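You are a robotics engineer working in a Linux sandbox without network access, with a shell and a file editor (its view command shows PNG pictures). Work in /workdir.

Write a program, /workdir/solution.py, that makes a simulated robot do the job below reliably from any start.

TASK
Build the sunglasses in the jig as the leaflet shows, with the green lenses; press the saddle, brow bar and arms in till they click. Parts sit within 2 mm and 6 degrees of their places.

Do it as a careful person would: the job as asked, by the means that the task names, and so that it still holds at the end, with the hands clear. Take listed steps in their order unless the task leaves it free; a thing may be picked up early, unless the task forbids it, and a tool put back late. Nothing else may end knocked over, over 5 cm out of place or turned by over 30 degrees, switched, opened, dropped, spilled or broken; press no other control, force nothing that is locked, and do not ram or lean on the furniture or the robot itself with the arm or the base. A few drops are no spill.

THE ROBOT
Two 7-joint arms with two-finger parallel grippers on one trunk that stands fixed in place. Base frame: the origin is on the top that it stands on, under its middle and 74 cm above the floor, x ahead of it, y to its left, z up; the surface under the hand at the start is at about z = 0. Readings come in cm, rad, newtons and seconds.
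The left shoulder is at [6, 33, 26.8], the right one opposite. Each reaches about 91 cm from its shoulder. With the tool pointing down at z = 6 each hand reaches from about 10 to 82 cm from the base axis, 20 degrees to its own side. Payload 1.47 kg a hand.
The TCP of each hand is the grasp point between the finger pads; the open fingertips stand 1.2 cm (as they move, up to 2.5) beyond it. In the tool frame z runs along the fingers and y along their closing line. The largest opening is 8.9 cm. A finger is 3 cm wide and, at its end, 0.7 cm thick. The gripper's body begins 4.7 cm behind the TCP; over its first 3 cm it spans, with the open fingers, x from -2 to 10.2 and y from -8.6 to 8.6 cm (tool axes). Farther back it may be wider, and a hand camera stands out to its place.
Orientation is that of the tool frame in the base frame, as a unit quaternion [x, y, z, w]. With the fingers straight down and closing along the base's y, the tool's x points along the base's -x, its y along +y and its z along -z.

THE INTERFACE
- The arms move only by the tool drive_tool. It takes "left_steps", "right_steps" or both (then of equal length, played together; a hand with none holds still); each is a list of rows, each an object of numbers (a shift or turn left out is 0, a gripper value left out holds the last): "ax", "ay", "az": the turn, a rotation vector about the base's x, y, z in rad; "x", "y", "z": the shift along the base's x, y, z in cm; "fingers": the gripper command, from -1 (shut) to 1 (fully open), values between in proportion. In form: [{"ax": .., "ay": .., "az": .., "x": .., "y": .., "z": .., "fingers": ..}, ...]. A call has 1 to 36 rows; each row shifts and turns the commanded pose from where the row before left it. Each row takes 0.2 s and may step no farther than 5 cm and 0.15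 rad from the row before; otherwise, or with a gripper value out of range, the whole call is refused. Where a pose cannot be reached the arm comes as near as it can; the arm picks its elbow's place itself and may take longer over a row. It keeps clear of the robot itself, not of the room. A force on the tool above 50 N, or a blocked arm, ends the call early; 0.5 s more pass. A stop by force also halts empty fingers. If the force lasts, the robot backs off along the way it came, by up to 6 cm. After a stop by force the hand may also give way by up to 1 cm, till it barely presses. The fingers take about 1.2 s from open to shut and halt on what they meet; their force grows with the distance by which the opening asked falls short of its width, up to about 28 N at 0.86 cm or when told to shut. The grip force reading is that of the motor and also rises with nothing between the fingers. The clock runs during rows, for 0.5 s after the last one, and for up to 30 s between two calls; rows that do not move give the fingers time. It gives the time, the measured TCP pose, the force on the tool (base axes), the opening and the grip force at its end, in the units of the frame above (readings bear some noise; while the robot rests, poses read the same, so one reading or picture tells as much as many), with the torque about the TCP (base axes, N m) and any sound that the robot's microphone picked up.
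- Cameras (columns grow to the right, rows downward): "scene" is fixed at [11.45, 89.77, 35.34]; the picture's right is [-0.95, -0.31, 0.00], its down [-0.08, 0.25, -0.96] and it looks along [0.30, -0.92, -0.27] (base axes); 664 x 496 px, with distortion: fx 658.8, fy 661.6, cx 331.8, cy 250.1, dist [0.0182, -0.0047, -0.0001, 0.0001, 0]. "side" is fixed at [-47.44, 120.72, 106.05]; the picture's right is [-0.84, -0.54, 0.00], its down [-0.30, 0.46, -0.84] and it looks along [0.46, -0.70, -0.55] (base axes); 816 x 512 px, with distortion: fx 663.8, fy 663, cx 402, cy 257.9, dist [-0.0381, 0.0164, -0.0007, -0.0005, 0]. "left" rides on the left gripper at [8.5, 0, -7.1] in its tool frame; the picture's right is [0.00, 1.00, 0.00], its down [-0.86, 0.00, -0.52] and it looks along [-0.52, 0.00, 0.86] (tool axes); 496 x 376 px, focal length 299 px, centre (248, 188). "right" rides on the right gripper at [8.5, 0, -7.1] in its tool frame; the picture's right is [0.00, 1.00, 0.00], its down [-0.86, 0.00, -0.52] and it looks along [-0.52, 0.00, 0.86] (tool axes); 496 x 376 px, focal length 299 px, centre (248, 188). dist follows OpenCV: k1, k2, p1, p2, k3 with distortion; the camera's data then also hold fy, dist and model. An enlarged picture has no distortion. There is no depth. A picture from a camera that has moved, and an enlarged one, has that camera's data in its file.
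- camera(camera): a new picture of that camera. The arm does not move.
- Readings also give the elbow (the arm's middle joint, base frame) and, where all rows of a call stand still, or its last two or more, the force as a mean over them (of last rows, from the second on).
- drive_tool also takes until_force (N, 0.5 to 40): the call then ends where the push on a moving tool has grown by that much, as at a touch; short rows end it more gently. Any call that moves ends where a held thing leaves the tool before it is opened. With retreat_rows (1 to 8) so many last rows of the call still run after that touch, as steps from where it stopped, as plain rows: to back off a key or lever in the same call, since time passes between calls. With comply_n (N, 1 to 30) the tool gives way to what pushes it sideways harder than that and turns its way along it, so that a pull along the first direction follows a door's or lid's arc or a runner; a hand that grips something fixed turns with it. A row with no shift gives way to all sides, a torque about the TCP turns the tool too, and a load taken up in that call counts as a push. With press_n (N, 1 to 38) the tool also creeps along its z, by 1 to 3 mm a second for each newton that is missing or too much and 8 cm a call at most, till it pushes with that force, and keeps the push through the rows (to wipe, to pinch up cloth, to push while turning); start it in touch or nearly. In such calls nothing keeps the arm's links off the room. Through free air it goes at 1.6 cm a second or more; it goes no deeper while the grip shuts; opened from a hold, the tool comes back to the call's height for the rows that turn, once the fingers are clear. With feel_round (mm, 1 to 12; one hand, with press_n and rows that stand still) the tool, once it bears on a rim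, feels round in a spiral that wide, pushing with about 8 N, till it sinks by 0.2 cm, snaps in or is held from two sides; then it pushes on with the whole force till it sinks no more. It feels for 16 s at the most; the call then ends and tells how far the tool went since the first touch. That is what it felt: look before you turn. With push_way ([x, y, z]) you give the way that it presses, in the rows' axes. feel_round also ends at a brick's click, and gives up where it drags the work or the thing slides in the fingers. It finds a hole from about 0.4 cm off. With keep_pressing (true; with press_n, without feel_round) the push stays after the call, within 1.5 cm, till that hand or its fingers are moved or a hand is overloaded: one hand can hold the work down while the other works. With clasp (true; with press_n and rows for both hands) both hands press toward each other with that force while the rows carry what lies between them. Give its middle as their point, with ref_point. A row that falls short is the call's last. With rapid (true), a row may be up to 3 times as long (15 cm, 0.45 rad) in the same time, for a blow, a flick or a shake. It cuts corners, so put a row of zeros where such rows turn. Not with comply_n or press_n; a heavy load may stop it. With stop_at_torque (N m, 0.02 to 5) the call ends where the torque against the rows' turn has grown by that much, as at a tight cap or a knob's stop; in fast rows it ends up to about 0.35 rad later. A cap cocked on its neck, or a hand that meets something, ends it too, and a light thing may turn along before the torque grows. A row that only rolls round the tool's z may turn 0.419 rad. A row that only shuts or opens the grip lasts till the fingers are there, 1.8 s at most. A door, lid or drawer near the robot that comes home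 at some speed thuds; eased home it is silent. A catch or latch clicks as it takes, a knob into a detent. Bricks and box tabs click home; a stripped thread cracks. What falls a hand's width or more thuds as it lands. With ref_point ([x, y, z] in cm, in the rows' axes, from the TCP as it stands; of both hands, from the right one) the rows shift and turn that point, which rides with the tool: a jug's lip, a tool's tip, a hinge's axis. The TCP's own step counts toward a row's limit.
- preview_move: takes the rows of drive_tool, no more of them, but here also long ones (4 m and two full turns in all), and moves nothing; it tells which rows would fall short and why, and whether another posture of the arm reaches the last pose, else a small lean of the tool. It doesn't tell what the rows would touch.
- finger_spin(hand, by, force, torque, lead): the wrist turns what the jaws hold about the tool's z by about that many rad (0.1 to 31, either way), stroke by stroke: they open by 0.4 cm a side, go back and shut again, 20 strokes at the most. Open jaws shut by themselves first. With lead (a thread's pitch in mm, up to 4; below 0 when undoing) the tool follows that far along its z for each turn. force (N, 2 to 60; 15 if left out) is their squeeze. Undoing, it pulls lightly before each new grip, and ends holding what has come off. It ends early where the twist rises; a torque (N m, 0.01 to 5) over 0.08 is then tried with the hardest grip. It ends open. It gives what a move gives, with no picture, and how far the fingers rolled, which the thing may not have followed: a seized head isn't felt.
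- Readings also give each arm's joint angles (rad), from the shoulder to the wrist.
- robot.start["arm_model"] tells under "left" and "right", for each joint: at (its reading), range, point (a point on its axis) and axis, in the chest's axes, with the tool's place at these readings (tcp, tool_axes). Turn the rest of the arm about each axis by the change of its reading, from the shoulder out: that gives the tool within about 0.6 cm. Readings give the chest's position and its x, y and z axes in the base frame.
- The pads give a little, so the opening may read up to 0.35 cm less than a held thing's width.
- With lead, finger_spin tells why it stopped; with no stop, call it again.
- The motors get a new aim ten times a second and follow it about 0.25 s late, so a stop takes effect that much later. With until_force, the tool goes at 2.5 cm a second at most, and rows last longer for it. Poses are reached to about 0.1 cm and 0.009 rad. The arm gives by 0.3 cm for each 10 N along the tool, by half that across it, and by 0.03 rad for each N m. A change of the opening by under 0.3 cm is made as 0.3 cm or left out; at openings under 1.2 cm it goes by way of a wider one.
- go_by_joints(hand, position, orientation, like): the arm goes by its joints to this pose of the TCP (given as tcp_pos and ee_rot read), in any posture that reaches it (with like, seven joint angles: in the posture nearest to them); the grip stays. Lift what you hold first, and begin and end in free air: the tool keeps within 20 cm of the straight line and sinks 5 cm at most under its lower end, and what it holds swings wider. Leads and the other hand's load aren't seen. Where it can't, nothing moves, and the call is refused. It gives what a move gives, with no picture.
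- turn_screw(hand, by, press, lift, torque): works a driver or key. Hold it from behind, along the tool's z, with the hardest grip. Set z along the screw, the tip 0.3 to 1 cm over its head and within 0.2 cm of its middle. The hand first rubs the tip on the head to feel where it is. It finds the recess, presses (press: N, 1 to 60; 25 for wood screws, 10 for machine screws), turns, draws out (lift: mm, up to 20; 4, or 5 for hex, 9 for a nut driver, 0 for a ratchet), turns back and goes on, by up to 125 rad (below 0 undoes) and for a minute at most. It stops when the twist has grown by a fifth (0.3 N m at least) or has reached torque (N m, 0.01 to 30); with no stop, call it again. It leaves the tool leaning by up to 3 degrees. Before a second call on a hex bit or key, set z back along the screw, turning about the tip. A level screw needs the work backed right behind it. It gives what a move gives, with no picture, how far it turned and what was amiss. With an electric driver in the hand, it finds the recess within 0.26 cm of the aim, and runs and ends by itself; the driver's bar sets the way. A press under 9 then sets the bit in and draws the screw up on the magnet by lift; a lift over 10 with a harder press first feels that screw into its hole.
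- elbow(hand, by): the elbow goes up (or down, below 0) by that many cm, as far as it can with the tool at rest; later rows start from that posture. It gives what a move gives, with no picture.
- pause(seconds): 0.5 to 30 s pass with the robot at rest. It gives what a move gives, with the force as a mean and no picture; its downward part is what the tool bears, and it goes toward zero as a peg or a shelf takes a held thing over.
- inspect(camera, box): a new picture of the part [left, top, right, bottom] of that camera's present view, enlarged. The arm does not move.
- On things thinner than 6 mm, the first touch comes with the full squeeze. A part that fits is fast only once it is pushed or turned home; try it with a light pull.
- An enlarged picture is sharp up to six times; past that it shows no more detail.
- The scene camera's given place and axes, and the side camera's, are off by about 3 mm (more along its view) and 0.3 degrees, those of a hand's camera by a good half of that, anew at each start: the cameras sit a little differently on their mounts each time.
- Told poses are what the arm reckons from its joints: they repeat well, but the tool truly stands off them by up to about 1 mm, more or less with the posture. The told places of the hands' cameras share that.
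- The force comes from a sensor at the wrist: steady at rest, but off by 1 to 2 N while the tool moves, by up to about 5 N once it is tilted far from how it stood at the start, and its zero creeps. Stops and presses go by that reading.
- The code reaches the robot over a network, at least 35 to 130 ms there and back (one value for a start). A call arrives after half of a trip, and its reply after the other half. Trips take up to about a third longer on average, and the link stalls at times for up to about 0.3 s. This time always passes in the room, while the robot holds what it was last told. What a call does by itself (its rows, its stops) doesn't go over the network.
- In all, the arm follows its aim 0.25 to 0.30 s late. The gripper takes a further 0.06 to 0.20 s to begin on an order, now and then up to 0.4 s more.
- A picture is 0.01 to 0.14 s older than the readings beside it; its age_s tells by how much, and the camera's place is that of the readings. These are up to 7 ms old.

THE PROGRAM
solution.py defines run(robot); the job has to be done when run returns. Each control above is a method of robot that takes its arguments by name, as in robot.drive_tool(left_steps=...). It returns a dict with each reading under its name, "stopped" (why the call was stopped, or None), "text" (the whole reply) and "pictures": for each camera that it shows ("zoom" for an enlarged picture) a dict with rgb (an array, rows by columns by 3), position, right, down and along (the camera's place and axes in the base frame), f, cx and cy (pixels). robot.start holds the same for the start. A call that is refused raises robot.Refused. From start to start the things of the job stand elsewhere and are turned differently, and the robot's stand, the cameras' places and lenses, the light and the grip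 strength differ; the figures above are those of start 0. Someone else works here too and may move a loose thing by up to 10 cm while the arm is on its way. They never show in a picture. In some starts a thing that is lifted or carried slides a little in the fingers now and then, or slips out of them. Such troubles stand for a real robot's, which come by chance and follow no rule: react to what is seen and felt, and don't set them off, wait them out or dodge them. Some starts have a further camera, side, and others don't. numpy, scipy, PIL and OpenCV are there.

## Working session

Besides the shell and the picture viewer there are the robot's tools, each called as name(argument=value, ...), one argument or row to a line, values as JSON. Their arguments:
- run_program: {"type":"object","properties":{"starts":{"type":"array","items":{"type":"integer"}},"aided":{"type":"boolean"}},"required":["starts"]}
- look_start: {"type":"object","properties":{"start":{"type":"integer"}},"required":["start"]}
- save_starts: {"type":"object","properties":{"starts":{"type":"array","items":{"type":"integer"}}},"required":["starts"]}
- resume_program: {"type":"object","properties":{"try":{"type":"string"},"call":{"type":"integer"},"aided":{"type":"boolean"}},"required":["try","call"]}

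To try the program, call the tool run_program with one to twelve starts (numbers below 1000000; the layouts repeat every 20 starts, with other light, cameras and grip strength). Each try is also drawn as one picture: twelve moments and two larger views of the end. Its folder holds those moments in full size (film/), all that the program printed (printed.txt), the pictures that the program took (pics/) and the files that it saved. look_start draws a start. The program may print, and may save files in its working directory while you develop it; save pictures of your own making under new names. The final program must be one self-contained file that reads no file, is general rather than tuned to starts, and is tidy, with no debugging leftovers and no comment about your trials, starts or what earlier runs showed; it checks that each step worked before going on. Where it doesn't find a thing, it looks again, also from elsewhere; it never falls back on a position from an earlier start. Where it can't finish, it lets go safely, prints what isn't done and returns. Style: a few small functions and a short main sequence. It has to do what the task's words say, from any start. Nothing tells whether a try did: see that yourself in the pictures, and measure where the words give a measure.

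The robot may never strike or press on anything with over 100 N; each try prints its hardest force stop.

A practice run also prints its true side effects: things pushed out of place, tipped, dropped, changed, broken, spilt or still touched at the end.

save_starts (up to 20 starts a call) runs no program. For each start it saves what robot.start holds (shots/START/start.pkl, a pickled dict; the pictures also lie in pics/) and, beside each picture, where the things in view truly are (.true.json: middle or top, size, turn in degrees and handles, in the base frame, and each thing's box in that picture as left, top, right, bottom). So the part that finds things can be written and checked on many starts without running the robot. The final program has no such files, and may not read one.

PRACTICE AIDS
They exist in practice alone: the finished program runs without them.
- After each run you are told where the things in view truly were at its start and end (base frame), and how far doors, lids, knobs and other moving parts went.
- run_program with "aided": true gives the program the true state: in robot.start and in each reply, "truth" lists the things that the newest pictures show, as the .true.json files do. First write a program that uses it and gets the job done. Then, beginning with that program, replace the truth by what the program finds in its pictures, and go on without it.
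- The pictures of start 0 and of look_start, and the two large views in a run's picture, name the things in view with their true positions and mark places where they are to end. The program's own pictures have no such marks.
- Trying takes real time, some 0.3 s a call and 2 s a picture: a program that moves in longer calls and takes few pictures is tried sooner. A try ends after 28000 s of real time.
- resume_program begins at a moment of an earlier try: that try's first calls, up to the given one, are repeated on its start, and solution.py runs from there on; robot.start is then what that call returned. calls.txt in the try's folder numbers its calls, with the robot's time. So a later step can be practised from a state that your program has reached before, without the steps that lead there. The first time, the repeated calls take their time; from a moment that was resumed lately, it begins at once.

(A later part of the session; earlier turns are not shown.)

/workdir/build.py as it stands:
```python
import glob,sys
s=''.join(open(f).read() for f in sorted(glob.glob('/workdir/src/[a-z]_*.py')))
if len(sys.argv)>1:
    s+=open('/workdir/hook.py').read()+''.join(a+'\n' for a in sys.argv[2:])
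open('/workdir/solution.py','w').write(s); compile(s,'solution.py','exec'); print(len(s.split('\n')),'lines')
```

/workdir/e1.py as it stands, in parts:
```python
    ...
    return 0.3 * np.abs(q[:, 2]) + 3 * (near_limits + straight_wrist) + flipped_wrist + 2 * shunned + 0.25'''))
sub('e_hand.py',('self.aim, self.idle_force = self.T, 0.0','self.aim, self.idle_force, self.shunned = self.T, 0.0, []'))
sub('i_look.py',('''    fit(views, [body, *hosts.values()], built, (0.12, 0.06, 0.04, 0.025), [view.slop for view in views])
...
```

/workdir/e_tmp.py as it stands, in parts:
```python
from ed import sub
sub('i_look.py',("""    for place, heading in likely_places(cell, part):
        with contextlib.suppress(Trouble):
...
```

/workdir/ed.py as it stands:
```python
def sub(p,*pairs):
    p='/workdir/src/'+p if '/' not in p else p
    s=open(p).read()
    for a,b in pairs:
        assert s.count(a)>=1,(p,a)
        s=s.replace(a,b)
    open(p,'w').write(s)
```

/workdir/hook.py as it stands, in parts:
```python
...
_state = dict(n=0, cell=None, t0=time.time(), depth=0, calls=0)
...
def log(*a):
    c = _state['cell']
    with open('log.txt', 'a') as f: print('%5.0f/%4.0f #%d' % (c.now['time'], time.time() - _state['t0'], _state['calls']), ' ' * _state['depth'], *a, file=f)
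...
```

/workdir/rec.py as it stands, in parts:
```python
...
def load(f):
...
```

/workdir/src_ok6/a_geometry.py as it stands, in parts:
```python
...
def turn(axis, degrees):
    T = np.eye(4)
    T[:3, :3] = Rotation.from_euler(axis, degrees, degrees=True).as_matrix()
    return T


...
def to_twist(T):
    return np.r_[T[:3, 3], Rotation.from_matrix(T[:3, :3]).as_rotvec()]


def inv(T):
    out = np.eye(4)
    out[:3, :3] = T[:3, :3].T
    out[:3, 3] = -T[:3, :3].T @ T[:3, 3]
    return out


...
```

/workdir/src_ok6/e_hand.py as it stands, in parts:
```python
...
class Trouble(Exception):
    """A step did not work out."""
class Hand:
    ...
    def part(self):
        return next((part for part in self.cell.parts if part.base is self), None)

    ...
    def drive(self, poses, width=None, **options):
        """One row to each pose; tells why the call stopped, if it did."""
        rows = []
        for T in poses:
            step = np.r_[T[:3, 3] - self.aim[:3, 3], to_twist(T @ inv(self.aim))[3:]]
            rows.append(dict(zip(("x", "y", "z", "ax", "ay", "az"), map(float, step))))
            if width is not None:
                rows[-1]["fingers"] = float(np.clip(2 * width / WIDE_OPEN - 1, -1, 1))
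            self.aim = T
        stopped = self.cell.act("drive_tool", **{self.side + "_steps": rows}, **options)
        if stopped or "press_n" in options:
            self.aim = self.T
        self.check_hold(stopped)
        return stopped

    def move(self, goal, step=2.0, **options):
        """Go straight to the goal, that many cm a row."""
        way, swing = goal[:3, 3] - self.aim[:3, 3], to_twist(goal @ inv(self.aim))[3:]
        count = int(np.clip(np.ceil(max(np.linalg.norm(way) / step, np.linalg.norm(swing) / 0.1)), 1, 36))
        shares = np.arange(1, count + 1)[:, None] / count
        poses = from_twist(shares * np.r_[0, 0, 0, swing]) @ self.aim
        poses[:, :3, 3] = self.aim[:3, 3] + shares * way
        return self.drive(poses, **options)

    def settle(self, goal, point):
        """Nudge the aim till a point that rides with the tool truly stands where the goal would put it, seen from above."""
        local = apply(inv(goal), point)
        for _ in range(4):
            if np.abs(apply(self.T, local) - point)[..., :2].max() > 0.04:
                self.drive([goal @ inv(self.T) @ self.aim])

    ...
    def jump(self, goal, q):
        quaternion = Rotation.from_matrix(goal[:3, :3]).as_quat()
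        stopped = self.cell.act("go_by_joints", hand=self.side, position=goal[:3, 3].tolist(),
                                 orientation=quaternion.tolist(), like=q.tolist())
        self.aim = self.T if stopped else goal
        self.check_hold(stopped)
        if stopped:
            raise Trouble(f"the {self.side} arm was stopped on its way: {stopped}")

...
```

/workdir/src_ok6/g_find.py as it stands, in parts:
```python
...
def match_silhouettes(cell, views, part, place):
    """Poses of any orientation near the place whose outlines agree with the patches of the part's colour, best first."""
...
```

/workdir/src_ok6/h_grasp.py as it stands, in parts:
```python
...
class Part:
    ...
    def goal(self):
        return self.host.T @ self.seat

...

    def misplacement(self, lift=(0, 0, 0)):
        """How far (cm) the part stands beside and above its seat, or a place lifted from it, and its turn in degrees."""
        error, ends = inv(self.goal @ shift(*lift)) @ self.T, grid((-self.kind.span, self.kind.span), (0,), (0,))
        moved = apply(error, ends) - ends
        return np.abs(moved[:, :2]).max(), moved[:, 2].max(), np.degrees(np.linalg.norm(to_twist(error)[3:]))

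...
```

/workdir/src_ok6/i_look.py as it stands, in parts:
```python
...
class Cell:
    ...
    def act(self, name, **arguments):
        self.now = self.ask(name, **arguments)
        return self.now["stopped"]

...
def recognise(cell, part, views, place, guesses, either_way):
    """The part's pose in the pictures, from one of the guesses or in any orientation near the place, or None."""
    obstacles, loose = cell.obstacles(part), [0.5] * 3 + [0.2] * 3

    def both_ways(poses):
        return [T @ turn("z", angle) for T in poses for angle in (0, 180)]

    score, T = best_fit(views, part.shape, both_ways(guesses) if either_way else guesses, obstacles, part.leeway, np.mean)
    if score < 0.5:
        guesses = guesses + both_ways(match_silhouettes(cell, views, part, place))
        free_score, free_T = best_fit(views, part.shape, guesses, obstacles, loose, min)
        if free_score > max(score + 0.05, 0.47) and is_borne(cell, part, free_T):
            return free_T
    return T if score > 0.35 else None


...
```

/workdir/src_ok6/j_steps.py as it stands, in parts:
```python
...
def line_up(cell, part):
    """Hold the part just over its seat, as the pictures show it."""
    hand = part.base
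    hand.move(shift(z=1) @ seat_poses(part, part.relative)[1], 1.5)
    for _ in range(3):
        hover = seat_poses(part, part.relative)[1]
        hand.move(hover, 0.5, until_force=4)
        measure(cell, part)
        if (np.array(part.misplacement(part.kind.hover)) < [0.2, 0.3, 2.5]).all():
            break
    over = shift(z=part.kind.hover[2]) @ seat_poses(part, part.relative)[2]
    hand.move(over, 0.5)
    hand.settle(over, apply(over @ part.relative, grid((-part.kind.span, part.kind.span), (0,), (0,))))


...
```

View /workdir/v/a.png

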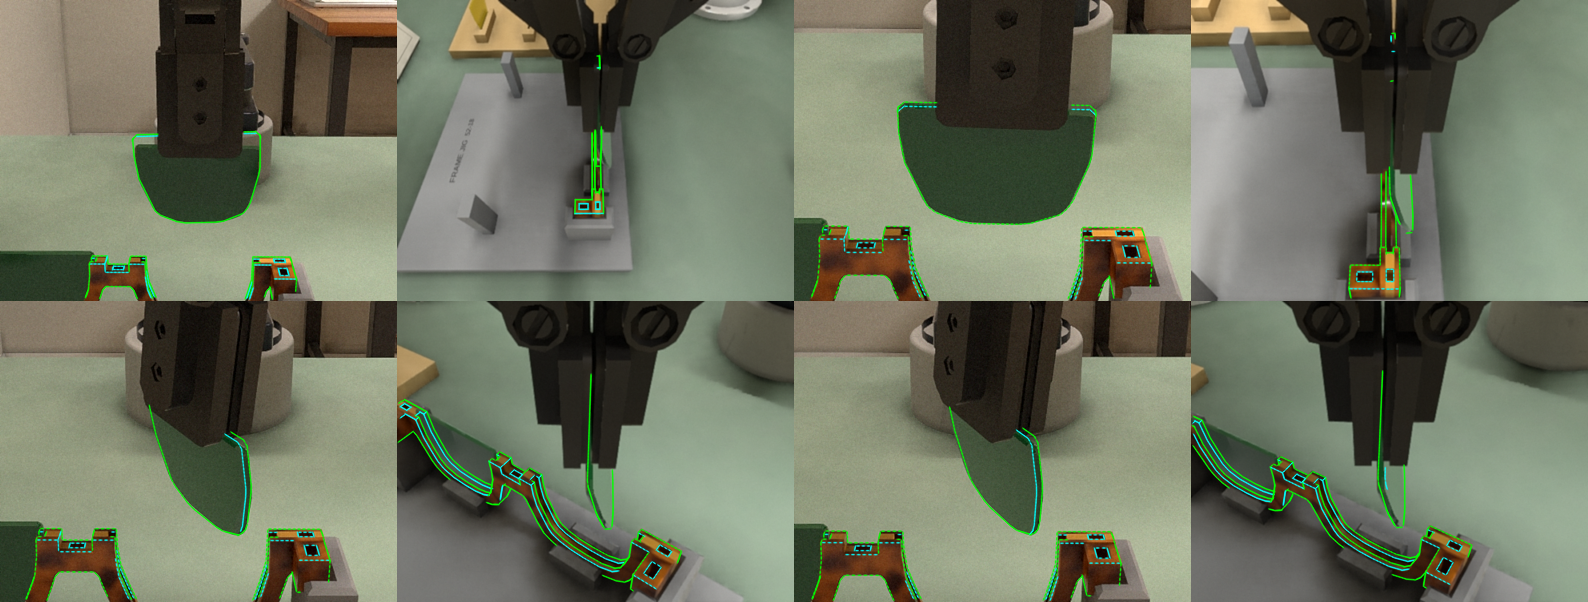

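```bash
cd /workdir && cat > solution.py <<'E'
def run(robot):
    print(robot.start["text"][:900])
E
sed -n 175,345p runs/066_start407/calls.txt | awk '{printf "%s|", $0} END {print ""}' | sed 's/drive_tool/d/g; s/go_by_joints/J/g; s/inspect/i/g; s/ s / /g'
```

```text
175 252.5 d|176 254.1 d|177 256.2 d|178 259.3 J|179 261.5 J|180 263.1 d|181 264.1 d|182 267.4 J|183 269.0 d|184 269.1 camera|185 269.1 camera|186 273.1 J|187 273.2 camera|188 274.4 J|189 274.4 i|190 276.1 J|191 276.2 i|192 282.0 J|193 282.1 camera|194 282.1 camera|195 287.1 J|196 287.2 i|197 288.9 J|198 289.0 i|199 294.6 J|200 296.0 d|201 297.8 J|202 300.8 d|203 300.9 i|204 302.3 d|205 303.1 d|206 303.9 d|207 304.6 d|208 305.4 d|209 306.2 d|210 307.5 d|211 308.5 d|212 309.5 d|213 311.1 d|214 312.7 d|215 315.1 J|216 317.6 J|217 318.9 d|218 319.0 camera|219 319.1 camera|220 322.9 J|221 323.0 camera|222 324.4 J|223 324.5 i|224 326.3 J|225 326.3 i|226 332.5 J|227 332.6 camera|228 332.6 camera|229 337.4 J|230 337.5 i|231 339.3 J|232 339.3 i|233 346.2 J|234 347.4 d|235 352.8 J|236 355.9 d|237 355.9 i|238 357.4 d|239 358.1 d|240 358.9 d|241 359.7 d|242 360.5 d|243 361.2 d|244 362.6 d|245 364.0 d|246 365.4 d|247 367.0 d|248 368.4 d|249 370.0 d|250 375.4 J|251 376.8 d|252 376.8 camera|253 376.9 camera|254 380.9 J|255 380.9 camera|256 382.2 J|257 382.2 i|258 384.0 J|259 384.1 i|260 390.2 J|261 390.3 camera|262 390.4 camera|263 395.2 J|264 395.2 i|265 397.1 J|266 397.2 i|267 403.4 J|268 404.8 d|269 410.1 J|270 413.2 d|271 413.2 i|272 414.6 d|273 415.4 d|274 416.2 d|275 417.0 d|276 417.8 d|277 418.5 d|278 419.9 d|279 420.7 d|280 422.2 d|281 423.7 d|282 424.9 d|283 426.7 d|284 432.1 J|285 433.4 d|286 433.5 camera|287 433.5 camera|288 437.5 J|289 437.5 camera|290 438.8 J|291 438.9 i|292 440.6 J|293 440.7 i|294 446.5 J|295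 446.6 camera|296 446.6 camera|297 451.4 J|298 451.5 i|299 453.4 J|300 453.4 i|301 459.5 J|302 460.9 d|303 466.3 J|304 469.3 d|305 469.4 i|306 470.8 d|307 471.6 d|308 472.4 d|309 473.2 d|310 474.0 d|311 474.8 d|312 475.6 d|313 476.3 d|314 477.6 d|315 478.6 d|316 479.6 d|317 481.0 d|318 486.4 J|319 487.8 d|320 487.8 camera|321 487.9 camera|322 492.8 J|323 492.8 i|324 494.8 J|325 494.9 i|326 496.8 d|327 498.9 J|328 501.8 d|329 501.9 i|330 503.3 d|331 504.1 d|332 504.9 d|333 505.7 d|334 506.4 d|335 507.2 d|336 508.0 d|337 509.9 d|338 511.5 d|339 513.1 d|340 514.6 J|341 516.3 J|342 518.1 d|343 524.5 J|344 524.5 i|345 524.6 i|
```

resume_program(
  try="066_start407",
  call=150,
)

```text
start 407: the program ran to its end; ended at 214 s after 0 calls; force stops 1, the hardest at 56 N; side effects: lens green is still touched; picture: runs/068_start407/film.png
truly, at the start (base frame, cm): frame front middle [24.4, 26.6, 3.1], turned -91.0 degrees; green lens middle [21.6, -23.5, 3.4], turned -89.0 degrees; green lens middle [33.2, -23.2, 3.4], turned -89.0 degrees; nose saddle middle [40.8, 18.9, 1.5], turned -178.0 degrees; brow bar middle [31.9, 26.4, 2.9], turned -91.0 degrees; temple arm middle [30.5, -33.4, 3.2], turned -89.0 degrees; temple arm middle [30.7, -39.6, 3.2], turned -89.0 degrees; yellow lens middle [39.0, -23.1, 3.4], turned -89.0 degrees; yellow lens middle [27.4, -23.3, 3.4], turned -89.0 degrees; sunglasses leaflet middle [56.6, -0.9, 13.3], turned -88.0 degrees; right sunglasses parts board middle [30.6, -31.4, 2.1], turned -89.0 degrees; frame jig middle [30.9, -4.5, 2.9], turned -90.0 degrees; left sunglasses parts board middle [31.4, 26.4, 2.1], turned -91.0 degrees
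truly, at the end (base frame, cm): frame front middle [25.4, -4.5, 3.7], turned -90.0 degrees; green lens middle [24.9, -7.9, 4.1], turned -90.0 degrees; green lens middle [24.6, 0.6, 8.5], turned -56.0 degrees; nose saddle middle [40.8, 18.9, 1.5], turned -178.0 degrees; brow bar middle [31.9, 26.4, 2.9], turned -91.0 degrees; temple arm middle [30.4, -33.4, 3.2], turned -88.0 degrees; temple arm middle [30.6, -39.6, 3.2], turned -88.0 degrees; frame jig middle [30.9, -4.5, 2.9], turned -90.0 degrees; yellow lens middle [27.3, -23.3, 3.4], turned -88.0 degrees; yellow lens middle [38.9, -23.0, 3.4], turned -89.0 degrees; left sunglasses parts board middle [31.4, 26.4, 2.1], turned -91.0 degrees; sunglasses leaflet middle [56.6, -0.9, 13.3], turned -88.0 degrees; right sunglasses parts board middle [30.5, -31.4, 2.1], turned -88.0 degrees
time: 214.0
left_tcp_pos: [28.17, 27.65, 39.68]
left_ee_rot: [-0.13, 0.985, -0.013, -0.114]
left_ft_force: [0.3, 0.0, -0.1]
left_wrist_torque: [0.01, 0.04, -0.01]
left_width: 8.83
left_grasp_force: 0.1
left_joint angles: [0.461, -0.637, -0.199, 2.077, 0.003, 1.888, -2.566]
left_elbow: [-5.49, 39.81, 53.39]
right_tcp_pos: [25.24, 0.55, 12.49]
right_ee_rot: [0.879, -0.457, -0.097, 0.096]
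right_ft_force: [0.3, 0.4, 0.0]
right_wrist_torque: [-0.06, 0.03, 0.02]
right_width: 0.19
right_grasp_force: 24.4
right_joint angles: [0.843, 0.035, 0.12, 2.293, 0.188, 1.04, 1.81]
right_elbow: [9.68, -27.88, 55.91]
chest position: [0.01, 0.01, 26.8]
chest axes: [[1.0, 0.0, 0.0], [0.0, 1.0, 0.0], [0.0, 0.0, 1.0]]
stops so far: 1, the hardest at 56 N
```

```bash
cd /workdir && python build.py && cmp solution.py final_v1.py && echo restored; python - <<'E'
import pickle
d=pickle.load(open('shots/0/start.pkl','rb'))
print(d['arm_model']['right']['range'])
E
grep -h "short\|near as\|not reach\|out of reach" runs/06[457]*/log.txt | cut -c1-220 | head
```

```text
1885 lines
restored
[[-3.05433, 3.05433], [-2.02458, 2.05949], [-3.05433, 3.05433], [-0.05236, 3.15905], [-3.05433, 3.05433], [-1.65806, 3.10669], [-3.05433, 3.05433]]
```

```bash
cd /workdir && python - <<'E'
from ed import sub
sub('e_hand.py',
('''        rows = []
        for T in poses:
            step = np.r_[T[:3, 3] - self.aim[:3, 3], to_twist(T @ inv(self.aim))[3:]]
''','''        rows = []
        for before, T in zip([self.aim, *poses], poses):
            step = np.r_[T[:3, 3] - before[:3, 3], to_twist(T @ inv(before))[3:]]
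'''),
('''            self.aim = T
        stopped = self.cell.act("drive_tool", **{self.side + "_steps": rows}, **options)
        if stopped or "press_n" in options:
            self.aim = self.T
''','''        stopped = self.cell.act("drive_tool", **{self.side + "_steps": rows}, **options)
        self.aim = self.T if stopped or "press_n" in options else poses[-1]
'''),
('''        """Go straight to the goal, that many cm a row."""
        way, swing = goal[:3, 3] - self.aim[:3, 3], to_twist(goal @ inv(self.aim))[3:]
''','''        """Go straight to the goal, that many cm a row. A wide turn is not made, as it needs a planned route."""
        way, swing = goal[:3, 3] - self.aim[:3, 3], to_twist(goal @ inv(self.aim))[3:]
        if np.linalg.norm(swing) > 0.5:
            raise Trouble(f"the {self.side} hand would have to turn too far")
'''))
sub('i_look.py',
('''        guesses = guesses + both_ways(match_silhouettes(cell, views, part, place))
''','''        guesses = guesses + both_ways(match_silhouettes(cell, views, part, place))
        if part.held and not either_way:
            guesses = [T for T in guesses if part.faces_the_same_pad(T)]
'''))
sub('h_grasp.py',
('''    def misplacement(self''','''    def faces_the_same_pad(self, T):
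        """Whether the part in the fingers could have come to that pose without turning over between them."""
        return (inv(self.base.T) @ T)[1, :3] @ self.relative[1, :3] > 0

    def misplacement(self'''))
sub('j_steps.py',
('''    hand.move(over, 0.5)
    hand.settle(''','''    if hand.move(over, 0.5):
        raise Trouble(f"the {part.name} met something over its seat")
    hand.settle('''))
E
python build.py dev && python t_407.py; bash pl.sh > /tmp/pl_c.txt 2>&1; diff <(sed 's/ [0-9]s//g' /tmp/pl_b.txt) <(sed 's/ [0-9]s//g' /tmp/pl_c.txt) | cut -c1-260; grep -n "hand.move\|taker.move\|giver.move\|self.move" src/*.py | wc -l; grep -h "meas d" runs/06[457]*/log.txt | python -c "
import sys,re,numpy as np
v=[]
for l in sys.stdin:
    m=re.search(r'moved \[([^]]*)\]',l); x=np.array(m.group(1).split(),float); v.append((np.linalg.norm(x[3:]),l.split('meas')[1][:40]))
v.sort(reverse=True); print(len(v)); [print(round(a,1),b) for a,b in v[:12]]"
```

```text
2068 lines
   best_fit 0.51 [-0.01  0.05 -1.01  0.13 -1.73 -0.11]
(159, 160) vs seat [-0.02 -0.01  5.21  0.16 -2.02 -0.15] tool [  24.85   -1.04   12.89 -127.28 -127.25   -0.27]
   best_fit 0.44 [-0.01  0.01 -0.01  0.28  1.02 -0.1 ]
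   best_fit 0.65 [ 0.01  0.75 -0.42 11.44  0.78  0.44]
(164, 165) vs seat [-0.07  0.78  3.29 11.57  1.25  0.69] tool [ 24.84  -0.88  11.35 125.8  126.68  -1.75]
   best_fit 0.43 [-0.01  0.09 -0.24  0.09 -2.33 -1.54]
   best_fit 0.37 [-0.15  0.2  -0.4   1.48  0.46 -1.23]
(167, 168) vs seat [  0.45   1.14   3.39  11.1   -2.23 -56.54] tool [ 24.71  -0.78  11.52 167.73  54.25  -8.73]
   best_fit 0.46 [ 0.04  0.04 -0.09  0.1  -1.08 -0.07]
   best_fit 0.21 [-0.25  0.1  -0.17  2.02  3.35  0.95]
(170, 171) vs seat [  0.68   1.17   3.49  10.42  -3.24 -61.21] tool [ 24.58  -0.63  11.59 169.34  47.87  -8.81]
21
463
39.1  d016_lens [0.72] moved [  1.2   -0.07  
5.3  d028_saddle [0.63] moved [-0.01 -0.06 -
4.9  d036_arm [0.73] moved [-0.01 -0.04  0.1
4.7  d023_lens [0.56] moved [-0.23 -0.    0.
4.6  d024_lens [0.75] moved [ 0.22  0.03 -0.
4.4  d043_arm [0.68] moved [ 0.05  0.04  0.1
4.2  d037_arm [0.7] moved [ 0.03 -0.02 -0.48
3.6  d045_arm [0.69] moved [-0.15 -0.26 -0.2
3.4  d040_arm [0.68] moved [-0.07 -0.21 -0.2
3.1  d068_arm [0.7] moved [-0.05 -0.21 -0.28
2.9  d039_arm [0.67] moved [-0.02 -0.19 -0.2
2.7  d045_arm [0.68] moved [-0.07 -0.26 -0.2
```

```bash
cd /workdir && ls runs/067_start407/state*; cat > x_flip.txt <<'E'
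_m2 = measure
def measure(cell, part, first=False, views=None):
    _m2(cell, part, first, views)
    if not first and part.held and not _state.get('flipped'):
        _state['flipped'] = 1; part.relative = part.relative @ turn('z', 180); log('INJECT flip')
E
S=$(grep "===== green lens" runs/067_start407/log.txt | sed -n 2p | awk '{print $NF}'); echo $S; python build.py dev "$(cat x_flip.txt)" "RESUME=('067_start407',$S,1); TRIES=5"
```

```text
runs/067_start407/state114.pkl
runs/067_start407/state148.pkl
runs/067_start407/state169.pkl
runs/067_start407/state224.pkl
runs/067_start407/state286.pkl
runs/067_start407/state349.pkl
runs/067_start407/state40.pkl
runs/067_start407/state80.pkl
114
2074 lines
```

resume_program(
  try="067_start407",
  call=114,
)

```text
start 407: the program ran to its end; ended at 255 s after 62 calls; force stops 0; side effects: none; picture: runs/069_start407/film.png
truly, at the start (base frame, cm): frame front middle [24.4, 26.6, 3.1], turned -91.0 degrees; green lens middle [21.6, -23.5, 3.4], turned -89.0 degrees; green lens middle [33.2, -23.2, 3.4], turned -89.0 degrees; nose saddle middle [40.8, 18.9, 1.5], turned -178.0 degrees; brow bar middle [31.9, 26.4, 2.9], turned -91.0 degrees; temple arm middle [30.5, -33.4, 3.2], turned -89.0 degrees; temple arm middle [30.7, -39.6, 3.2], turned -89.0 degrees; yellow lens middle [39.0, -23.1, 3.4], turned -89.0 degrees; yellow lens middle [27.4, -23.3, 3.4], turned -89.0 degrees; sunglasses leaflet middle [56.6, -0.9, 13.3], turned -88.0 degrees; right sunglasses parts board middle [30.6, -31.4, 2.1], turned -89.0 degrees; frame jig middle [30.9, -4.5, 2.9], turned -90.0 degrees; left sunglasses parts board middle [31.4, 26.4, 2.1], turned -91.0 degrees
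truly, at the end (base frame, cm): frame front middle [25.5, -4.5, 3.7], turned -90.0 degrees; green lens middle [25.0, -7.9, 4.1], turned -90.0 degrees; green lens middle [24.9, -1.1, 4.1], turned 90.0 degrees; nose saddle middle [40.8, 18.9, 1.5], turned -178.0 degrees; brow bar middle [31.9, 26.4, 2.9], turned -91.0 degrees; temple arm middle [30.3, -33.4, 3.2], turned -88.0 degrees; temple arm middle [30.5, -39.6, 3.2], turned -88.0 degrees; yellow lens middle [27.1, -23.4, 3.4], turned -88.0 degrees; yellow lens middle [38.7, -23.0, 3.4], turned -88.0 degrees; left sunglasses parts board middle [31.4, 26.4, 2.1], turned -91.0 degrees; right sunglasses parts board middle [30.4, -31.4, 2.1], turned -88.0 degrees; frame jig middle [30.9, -4.5, 2.9], turned -90.0 degrees
Trouble: the right hand would have to turn too far
END [1, 1, 1, 0, 0, 0, 0] 176 calls 0 clicks
```

```bash
cd /workdir && python build.py && rm -rf src_ok7 && cp -r src src_ok7 && cp solution.py final_v2.py && grep -cE "pickle|truth|/workdir|open\(|DEV HOOK" solution.py
```

```text
1892 lines
0
```

run_program(
  starts=[410,411,412,413,414,415,416,417,418,419],
)

```text
start 410: the program ran to its end; ended at 574 s after 406 calls; force stops 0; side effects: none; picture: runs/070_start410/film.png
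truly, at the start (base frame, cm): frame front middle [31.4, 32.5, 3.1], turned -130.0 degrees; green lens middle [23.0, -16.5, 3.4], turned -89.0 degrees; green lens middle [34.6, -16.2, 3.4], turned -89.0 degrees; nose saddle middle [41.8, 28.7, 1.5], turned 169.0 degrees; brow bar middle [37.6, 28.7, 2.9], turned -99.0 degrees; temple arm middle [32.0, -26.5, 3.2], turned -89.0 degrees; temple arm middle [32.1, -32.7, 3.2], turned -89.0 degrees; yellow lens middle [40.4, -16.1, 3.4], turned -89.0 degrees; sunglasses leaflet middle [59.1, -8.7, 13.3], turned -91.0 degrees; yellow lens middle [28.8, -16.4, 3.4], turned -89.0 degrees; right sunglasses parts board middle [32.1, -24.5, 2.1], turned -89.0 degrees; frame jig middle [35.9, 0.5, 2.9], turned -90.0 degrees; left sunglasses parts board middle [37.1, 28.8, 2.1], turned -99.0 degrees
truly, at the end (base frame, cm): frame front middle [30.5, 0.5, 3.7], turned -90.0 degrees; green lens middle [30.0, 4.0, 4.1], turned 90.0 degrees; green lens middle [29.9, -2.9, 4.1], turned -90.0 degrees; nose saddle middle [30.2, 0.5, 4.2], turned -89.0 degrees; brow bar middle [29.9, 0.5, 5.9], turned -90.0 degrees; temple arm middle [37.2, 7.4, 5.2], turned -90.0 degrees; temple arm middle [37.2, -6.3, 5.2], turned -90.0 degrees; yellow lens middle [28.8, -16.4, 3.4], turned -89.0 degrees; yellow lens middle [40.4, -16.1, 3.4], turned -89.0 degrees; right sunglasses parts board middle [32.1, -24.5, 2.1], turned -89.0 degrees; left sunglasses parts board middle [37.1, 28.8, 2.1], turned -99.0 degrees
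Trouble: the nose saddle slipped out of the fingers

start 411: the program ran to its end; ended at 652 s after 455 calls; force stops 0; side effects: none; picture: runs/070_start411/film.png
truly, at the start (base frame, cm): frame front middle [34.6, 22.1, 3.1], turned 99.0 degrees; green lens middle [24.4, -18.0, 3.4], turned -93.0 degrees; green lens middle [36.0, -18.6, 3.4], turned -93.0 degrees; nose saddle middle [41.3, 19.5, 1.5], turned -157.0 degrees; brow bar middle [30.7, 27.7, 2.9], turned -80.0 degrees; temple arm middle [32.6, -28.6, 3.2], turned -93.0 degrees; temple arm middle [32.2, -34.8, 3.2], turned -93.0 degrees; yellow lens middle [41.8, -18.9, 3.4], turned -93.0 degrees; yellow lens middle [30.2, -18.3, 3.4], turned -93.0 degrees; right sunglasses parts board middle [32.8, -26.6, 2.1], turned -93.0 degrees; sunglasses leaflet middle [60.0, 10.9, 13.3], turned -100.0 degrees; frame jig middle [35.9, 0.5, 2.9], turned -90.0 degrees; left sunglasses parts board middle [30.2, 27.6, 2.1], turned -80.0 degrees
truly, at the end (base frame, cm): frame front middle [30.5, 0.5, 3.7], turned -90.0 degrees; green lens middle [29.9, -2.9, 4.1], turned -90.0 degrees; green lens middle [30.0, 3.9, 4.1], turned 90.0 degrees; nose saddle middle [30.2, 0.5, 4.2], turned -90.0 degrees; brow bar middle [30.0, 0.5, 5.9], turned -90.0 degrees; temple arm middle [37.2, 7.4, 5.2], turned -90.0 degrees; temple arm middle [37.2, -6.4, 5.2], turned -90.0 degrees; yellow lens middle [30.2, -18.3, 3.4], turned -93.0 degrees; yellow lens middle [41.8, -18.9, 3.4], turned -93.0 degrees; left sunglasses parts board middle [30.2, 27.6, 2.1], turned -80.0 degrees; right sunglasses parts board middle [32.8, -26.6, 2.1], turned -93.0 degrees
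Trouble: the nose saddle slipped out of the fingers
Trouble: the nose saddle could not be gripped in a way that suits its seat

start 412: the program ran to its end; ended at 537 s after 405 calls; force stops 0; side effects: none; picture: runs/070_start412/film.png
truly, at the start (base frame, cm): frame front middle [37.4, 17.9, 1.0], turned -148.0 degrees; green lens middle [24.7, -24.3, 3.4], turned -74.0 degrees; green lens middle [35.9, -21.2, 3.4], turned -74.0 degrees; nose saddle middle [26.6, 26.6, 1.5], turned 157.0 degrees; brow bar middle [30.1, 30.4, 2.9], turned -64.0 degrees; temple arm middle [35.8, -31.8, 3.2], turned -74.0 degrees; temple arm middle [37.5, -37.7, 3.2], turned -74.0 degrees; yellow lens middle [41.5, -19.6, 3.4], turned -74.0 degrees; yellow lens middle [30.3, -22.7, 3.4], turned -74.0 degrees; right sunglasses parts board middle [35.4, -29.8, 2.1], turned -74.0 degrees; frame jig middle [35.9, 0.5, 2.9], turned -90.0 degrees; sunglasses leaflet middle [62.6, 1.6, 13.3], turned -91.0 degrees; left sunglasses parts board middle [29.7, 30.2, 2.1], turned -64.0 degrees
truly, at the end (base frame, cm): frame front middle [30.4, 0.5, 3.7], turned -90.0 degrees; green lens middle [29.9, 4.0, 4.1], turned 90.0 degrees; green lens middle [29.9, -2.9, 4.1], turned -90.0 degrees; nose saddle middle [30.2, 0.5, 4.2], turned -90.0 degrees; brow bar middle [29.9, 0.5, 5.9], turned -90.0 degrees; temple arm middle [37.1, 7.4, 5.2], turned -89.0 degrees; temple arm middle [37.2, -6.3, 5.2], turned -90.0 degrees; yellow lens middle [30.3, -22.8, 3.4], turned -74.0 degrees; yellow lens middle [41.4, -19.6, 3.4], turned -74.0 degrees; left sunglasses parts board middle [29.7, 30.2, 2.1], turned -64.0 degrees; right sunglasses parts board middle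 [35.4, -29.8, 2.1], turned -74.0 degrees

start 413: the program ran to its end; ended at 511 s after 377 calls; force stops 0; side effects: none; picture: runs/070_start413/film.png
truly, at the start (base frame, cm): frame front middle [44.4, 20.4, 3.1], turned -66.0 degrees; green lens middle [23.2, -18.5, 3.4], turned -92.0 degrees; green lens middle [34.8, -18.8, 3.4], turned -92.0 degrees; nose saddle middle [28.3, 23.7, 1.5], turned -18.0 degrees; brow bar middle [35.6, 30.6, 2.9], turned -94.0 degrees; temple arm middle [31.6, -28.9, 3.2], turned -92.0 degrees; temple arm middle [31.5, -35.1, 3.2], turned -92.0 degrees; yellow lens middle [40.6, -19.0, 3.4], turned -92.0 degrees; yellow lens middle [29.0, -18.7, 3.4], turned -92.0 degrees; right sunglasses parts board middle [31.8, -26.9, 2.1], turned -92.0 degrees; frame jig middle [35.9, 0.5, 2.9], turned -90.0 degrees; sunglasses leaflet middle [62.3, -2.0, 13.3], turned -90.0 degrees; left sunglasses parts board middle [35.1, 30.6, 2.1], turned -94.0 degrees
truly, at the end (base frame, cm): frame front middle [30.5, 0.5, 3.7], turned -90.0 degrees; green lens middle [29.9, 3.9, 4.1], turned 90.0 degrees; green lens middle [29.9, -2.9, 4.1], turned -90.0 degrees; nose saddle middle [30.2, 0.5, 4.2], turned -92.0 degrees; brow bar middle [29.9, 0.5, 5.9], turned -90.0 degrees; temple arm middle [37.2, 7.4, 5.2], turned -89.0 degrees; temple arm middle [37.2, -6.4, 5.2], turned -91.0 degrees; yellow lens middle [29.0, -18.7, 3.4], turned -91.0 degrees; yellow lens middle [40.6, -19.0, 3.4], turned -91.0 degrees; right sunglasses parts board middle [31.8, -27.0, 2.1], turned -91.0 degrees; left sunglasses parts board middle [35.0, 30.6, 2.1], turned -94.0 degrees

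start 414: the program ran to its end; ended at 504 s after 373 calls; force stops 0; side effects: none; picture: runs/070_start414/film.png
truly, at the start (base frame, cm): frame front middle [28.8, 32.8, 3.1], turned -109.0 degrees; green lens middle [27.8, -17.5, 3.4], turned -97.0 degrees; green lens middle [39.3, -18.9, 3.4], turned -97.0 degrees; nose saddle middle [43.0, 22.8, 1.5], turned 13.0 degrees; brow bar middle [35.8, 30.3, 2.9], turned -109.0 degrees; temple arm middle [35.3, -28.6, 3.2], turned -97.0 degrees; temple arm middle [34.5, -34.8, 3.2], turned -97.0 degrees; yellow lens middle [33.6, -18.2, 3.4], turned -97.0 degrees; yellow lens middle [45.1, -19.5, 3.4], turned -97.0 degrees; right sunglasses parts board middle [35.6, -26.7, 2.1], turned -97.0 degrees; frame jig middle [35.9, 0.5, 2.9], turned -90.0 degrees; left sunglasses parts board middle [35.4, 30.5, 2.1], turned -109.0 degrees; sunglasses leaflet middle [62.9, 2.8, 13.3], turned -89.0 degrees
truly, at the end (base frame, cm): frame front middle [30.5, 0.6, 3.7], turned -90.0 degrees; green lens middle [30.0, 4.0, 4.1], turned 90.0 degrees; green lens middle [30.0, -2.9, 4.1], turned -90.0 degrees; nose saddle middle [30.2, 0.6, 4.2], turned -90.0 degrees; brow bar middle [30.0, 0.6, 5.9], turned -90.0 degrees; temple arm middle [37.2, 7.4, 5.2], turned -90.0 degrees; temple arm middle [37.2, -6.3, 5.2], turned -90.0 degrees; yellow lens middle [33.5, -18.2, 3.4], turned -97.0 degrees; left sunglasses parts board middle [35.4, 30.5, 2.1], turned -109.0 degrees; right sunglasses parts board middle [35.5, -26.7, 2.1], turned -97.0 degrees; yellow lens middle [45.0, -19.5, 3.4], turned -97.0 degrees

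start 415: the program ran to its end; ended at 502 s after 368 calls; force stops 0; side effects: none; picture: runs/070_start415/film.png
truly, at the start (base frame, cm): frame front middle [30.3, 37.9, 3.1], turned -96.0 degrees; green lens middle [28.1, -15.5, 3.4], turned -86.0 degrees; green lens middle [39.6, -14.7, 3.4], turned -86.0 degrees; nose saddle middle [32.4, 19.6, 0.6], turned 54.0 degrees; brow bar middle [36.0, 34.4, 2.9], turned -93.0 degrees; temple arm middle [37.4, -25.0, 3.2], turned -86.0 degrees; temple arm middle [37.9, -31.2, 3.2], turned -86.0 degrees; left sunglasses parts board middle [35.5, 34.5, 2.1], turned -93.0 degrees; yellow lens middle [33.9, -15.1, 3.4], turned -86.0 degrees; yellow lens middle [45.4, -14.3, 3.4], turned -86.0 degrees; frame jig middle [35.9, 5.5, 2.9], turned -90.0 degrees; sunglasses leaflet middle [62.9, 5.5, 13.3], turned -90.0 degrees; right sunglasses parts board middle [37.4, -23.0, 2.1], turned -86.0 degrees
truly, at the end (base frame, cm): frame front middle [30.5, 5.5, 3.7], turned -90.0 degrees; green lens middle [30.0, 2.0, 4.1], turned -90.0 degrees; green lens middle [30.0, 8.9, 4.1], turned 90.0 degrees; nose saddle middle [30.2, 5.5, 4.2], turned -90.0 degrees; brow bar middle [29.9, 5.5, 5.9], turned -90.0 degrees; temple arm middle [37.2, 12.3, 5.2], turned -90.0 degrees; temple arm middle [37.2, -1.4, 5.2], turned -90.0 degrees; yellow lens middle [33.8, -15.1, 3.4], turned -86.0 degrees; yellow lens middle [45.4, -14.3, 3.4], turned -86.0 degrees; left sunglasses parts board middle [35.2, 34.5, 2.1], turned -93.0 degrees; right sunglasses parts board middle [37.4, -23.0, 2.1], turned -86.0 degrees; frame jig middle [35.9, 5.5, 2.9], turned -90.0 degrees

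start 416: the program ran to its end; ended at 538 s after 401 calls; force stops 0; side effects: none; picture: runs/070_start416/film.png
truly, at the start (base frame, cm): frame front middle [22.3, 30.9, 3.1], turned 96.0 degrees; green lens middle [17.5, -19.4, 3.4], turned -84.0 degrees; green lens middle [29.0, -18.2, 3.4], turned -84.0 degrees; nose saddle middle [26.9, 14.7, 0.9], turned 18.0 degrees; brow bar middle [28.2, 28.8, 2.9], turned -89.0 degrees; temple arm middle [27.2, -28.6, 3.2], turned -84.0 degrees; temple arm middle [27.8, -34.8, 3.2], turned -84.0 degrees; sunglasses leaflet middle [52.9, 0.5, 13.3], turned -90.0 degrees; yellow lens middle [34.8, -17.6, 3.4], turned -84.0 degrees; left sunglasses parts board middle [27.7, 28.8, 2.1], turned -89.0 degrees; yellow lens middle [23.3, -18.8, 3.4], turned -84.0 degrees; frame jig middle [25.9, 0.5, 2.9], turned -90.0 degrees; right sunglasses parts board middle [27.1, -26.6, 2.1], turned -84.0 degrees
truly, at the end (base frame, cm): frame front middle [20.5, 0.5, 3.7], turned -90.0 degrees; green lens middle [19.9, -2.9, 4.1], turned -90.0 degrees; green lens middle [19.9, 4.0, 4.1], turned 90.0 degrees; nose saddle middle [20.2, 0.5, 4.2], turned -90.0 degrees; brow bar middle [19.9, 0.5, 5.9], turned -90.0 degrees; temple arm middle [27.2, 7.4, 5.2], turned -90.0 degrees; temple arm middle [27.2, -6.3, 5.2], turned -90.0 degrees; yellow lens middle [23.0, -18.9, 3.4], turned -84.0 degrees; yellow lens middle [34.6, -17.6, 3.4], turned -84.0 degrees; left sunglasses parts board middle [27.6, 28.8, 2.1], turned -89.0 degrees; right sunglasses parts board middle [26.9, -26.7, 2.1], turned -84.0 degrees

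start 417: the program ran to its end; ended at 478 s after 360 calls; force stops 0; side effects: none; picture: runs/070_start417/film.png
truly, at the start (base frame, cm): frame front middle [31.2, 14.9, 0.5], turned -170.0 degrees; green lens middle [23.2, -19.7, 3.4], turned -80.0 degrees; green lens middle [34.6, -17.6, 3.4], turned -80.0 degrees; nose saddle middle [33.1, 22.5, 1.5], turned 81.0 degrees; brow bar middle [37.8, 30.0, 2.9], turned -96.0 degrees; temple arm middle [33.5, -28.1, 3.2], turned -80.0 degrees; temple arm middle [34.7, -34.2, 3.2], turned -80.0 degrees; yellow lens middle [40.3, -16.5, 3.4], turned -80.0 degrees; yellow lens middle [28.9, -18.6, 3.4], turned -80.0 degrees; right sunglasses parts board middle [33.3, -26.1, 2.1], turned -80.0 degrees; sunglasses leaflet middle [62.0, -6.8, 13.3], turned -91.0 degrees; frame jig middle [35.9, 0.5, 2.9], turned -90.0 degrees; left sunglasses parts board middle [37.3, 30.0, 2.1], turned -96.0 degrees
truly, at the end (base frame, cm): frame front middle [30.5, 0.5, 3.7], turned -90.0 degrees; green lens middle [30.0, 3.9, 4.1], turned 90.0 degrees; green lens middle [30.0, -2.9, 4.1], turned -90.0 degrees; nose saddle middle [30.2, 0.5, 4.2], turned -90.0 degrees; brow bar middle [29.9, 0.5, 5.9], turned -90.0 degrees; temple arm middle [37.2, 7.4, 5.2], turned -89.0 degrees; temple arm middle [37.2, -6.4, 5.2], turned -90.0 degrees; yellow lens middle [28.7, -18.6, 3.4], turned -79.0 degrees; yellow lens middle [40.1, -16.5, 3.4], turned -79.0 degrees; right sunglasses parts board middle [33.2, -26.1, 2.1], turned -79.0 degrees; left sunglasses parts board middle [37.2, 30.1, 2.1], turned -96.0 degrees

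start 418: the program ran to its end; ended at 550 s after 386 calls; force stops 0; side effects: none; picture: runs/070_start418/film.png
truly, at the start (base frame, cm): frame front middle [19.9, 33.1, 3.1], turned 74.0 degrees; green lens middle [17.3, -18.8, 3.4], turned -82.0 degrees; green lens middle [28.8, -17.1, 3.4], turned -82.0 degrees; nose saddle middle [36.8, 41.8, 1.5], turned 78.0 degrees; brow bar middle [26.3, 33.3, 2.9], turned -95.0 degrees; temple arm middle [27.4, -27.6, 3.2], turned -82.0 degrees; temple arm middle [28.3, -33.8, 3.2], turned -82.0 degrees; sunglasses leaflet middle [53.4, -2.0, 13.3], turned -90.0 degrees; yellow lens middle [34.5, -16.3, 3.4], turned -82.0 degrees; yellow lens middle [23.0, -18.0, 3.4], turned -82.0 degrees; frame jig middle [25.9, 0.5, 2.9], turned -90.0 degrees; right sunglasses parts board middle [27.2, -25.6, 2.1], turned -82.0 degrees; left sunglasses parts board middle [25.8, 33.4, 2.1], turned -95.0 degrees
truly, at the end (base frame, cm): frame front middle [20.5, 0.5, 3.7], turned -90.0 degrees; green lens middle [19.9, 4.0, 4.1], turned 90.0 degrees; green lens middle [19.9, -2.9, 4.1], turned -90.0 degrees; nose saddle middle [20.2, 0.5, 4.2], turned -89.0 degrees; brow bar middle [19.9, 0.5, 5.9], turned -90.0 degrees; temple arm middle [27.2, 7.5, 5.2], turned -89.0 degrees; temple arm middle [27.2, -6.3, 5.2], turned -90.0 degrees; yellow lens middle [23.0, -18.0, 3.4], turned -82.0 degrees; yellow lens middle [34.5, -16.3, 3.4], turned -82.0 degrees; right sunglasses parts board middle [27.2, -25.6, 2.1], turned -82.0 degrees; left sunglasses parts board middle [25.6, 33.4, 2.1], turned -91.0 degrees; sunglasses leaflet middle [53.4, -2.0, 13.3], turned -90.0 degrees

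start 419: the program ran to its end; ended at 494 s after 362 calls; force stops 0; side effects: none; picture: runs/070_start419/film.png
truly, at the start (base frame, cm): frame front middle [30.2, 29.3, 3.1], turned -71.0 degrees; green lens middle [25.1, -19.9, 3.4], turned -87.0 degrees; green lens middle [36.7, -19.3, 3.4], turned -87.0 degrees; nose saddle middle [49.8, 28.3, 0.9], turned -79.0 degrees; brow bar middle [36.9, 27.1, 2.9], turned -77.0 degrees; temple arm middle [34.3, -29.6, 3.2], turned -87.0 degrees; temple arm middle [34.5, -35.8, 3.2], turned -87.0 degrees; yellow lens middle [42.5, -19.1, 3.4], turned -87.0 degrees; yellow lens middle [30.9, -19.6, 3.4], turned -87.0 degrees; left sunglasses parts board middle [36.4, 27.0, 2.1], turned -77.0 degrees; sunglasses leaflet middle [63.3, 2.8, 13.3], turned -90.0 degrees; frame jig middle [35.9, 0.5, 2.9], turned -90.0 degrees; right sunglasses parts board middle [34.3, -27.6, 2.1], turned -87.0 degrees
truly, at the end (base frame, cm): frame front middle [30.4, 0.5, 3.7], turned -90.0 degrees; green lens middle [29.9, 3.9, 4.1], turned 90.0 degrees; green lens middle [29.9, -2.9, 4.1], turned -90.0 degrees; nose saddle middle [30.2, 0.5, 4.2], turned -90.0 degrees; brow bar middle [29.9, 0.5, 5.9], turned -90.0 degrees; temple arm middle [37.1, 7.3, 5.2], turned -90.0 degrees; temple arm middle [37.1, -6.4, 5.2], turned -90.0 degrees; yellow lens middle [30.8, -19.6, 3.4], turned -87.0 degrees; yellow lens middle [42.4, -19.0, 3.4], turned -87.0 degrees; right sunglasses parts board middle [34.2, -27.6, 2.1], turned -87.0 degrees; left sunglasses parts board middle [36.4, 27.0, 2.1], turned -77.0 degrees
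```

```bash
cd /workdir && cmp solution.py runs/070_start419/solution.py && cmp solution.py final_v2.py && echo "same file"; grep -nE "^import|^from" solution.py; grep -ciE "pickle|truth|/workdir|open\(|DEV HOOK" solution.py; grep -n "#" solution.py | grep -v -- "-----"; cat runs/070_start41*/printed.txt
```

```text
same file
7:import collections
8:import contextlib
9:import functools
10:import itertools
11:import re
13:import cv2
14:import numpy as np
15:from scipy.spatial.transform import Rotation
0
210:# In the jig, a thing's x runs to the robot's right, its y away from the robot and its z up.
518:        self.range[5, 0] = 0.0  # the wrist never flips over
Trouble: the nose saddle slipped out of the fingers
Trouble: the nose saddle slipped out of the fingers
Trouble: the nose saddle could not be gripped in a way that suits its seat
```

View /workdir/runs/070_start411/film.png

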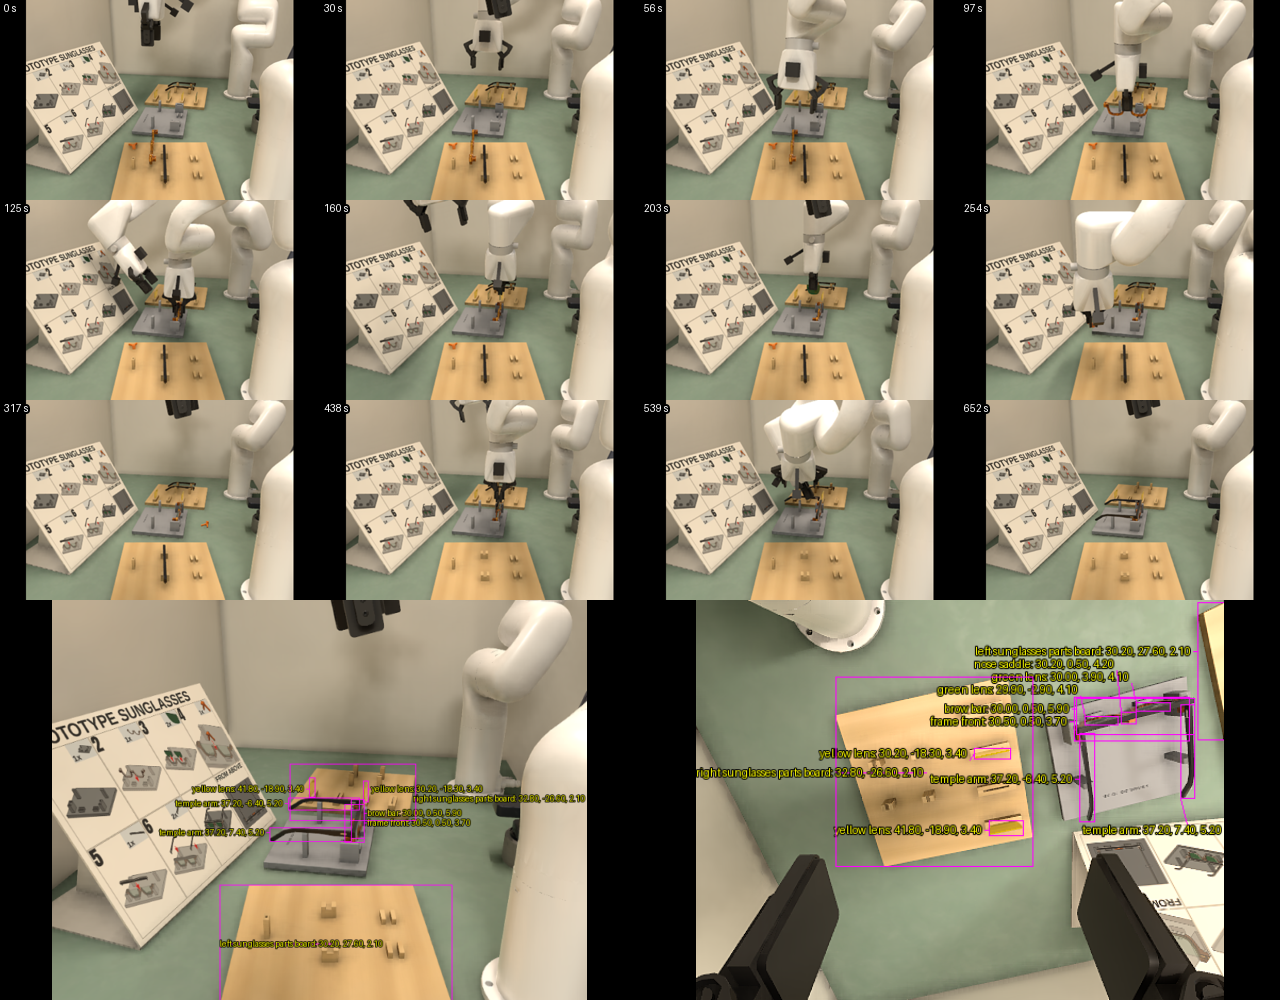

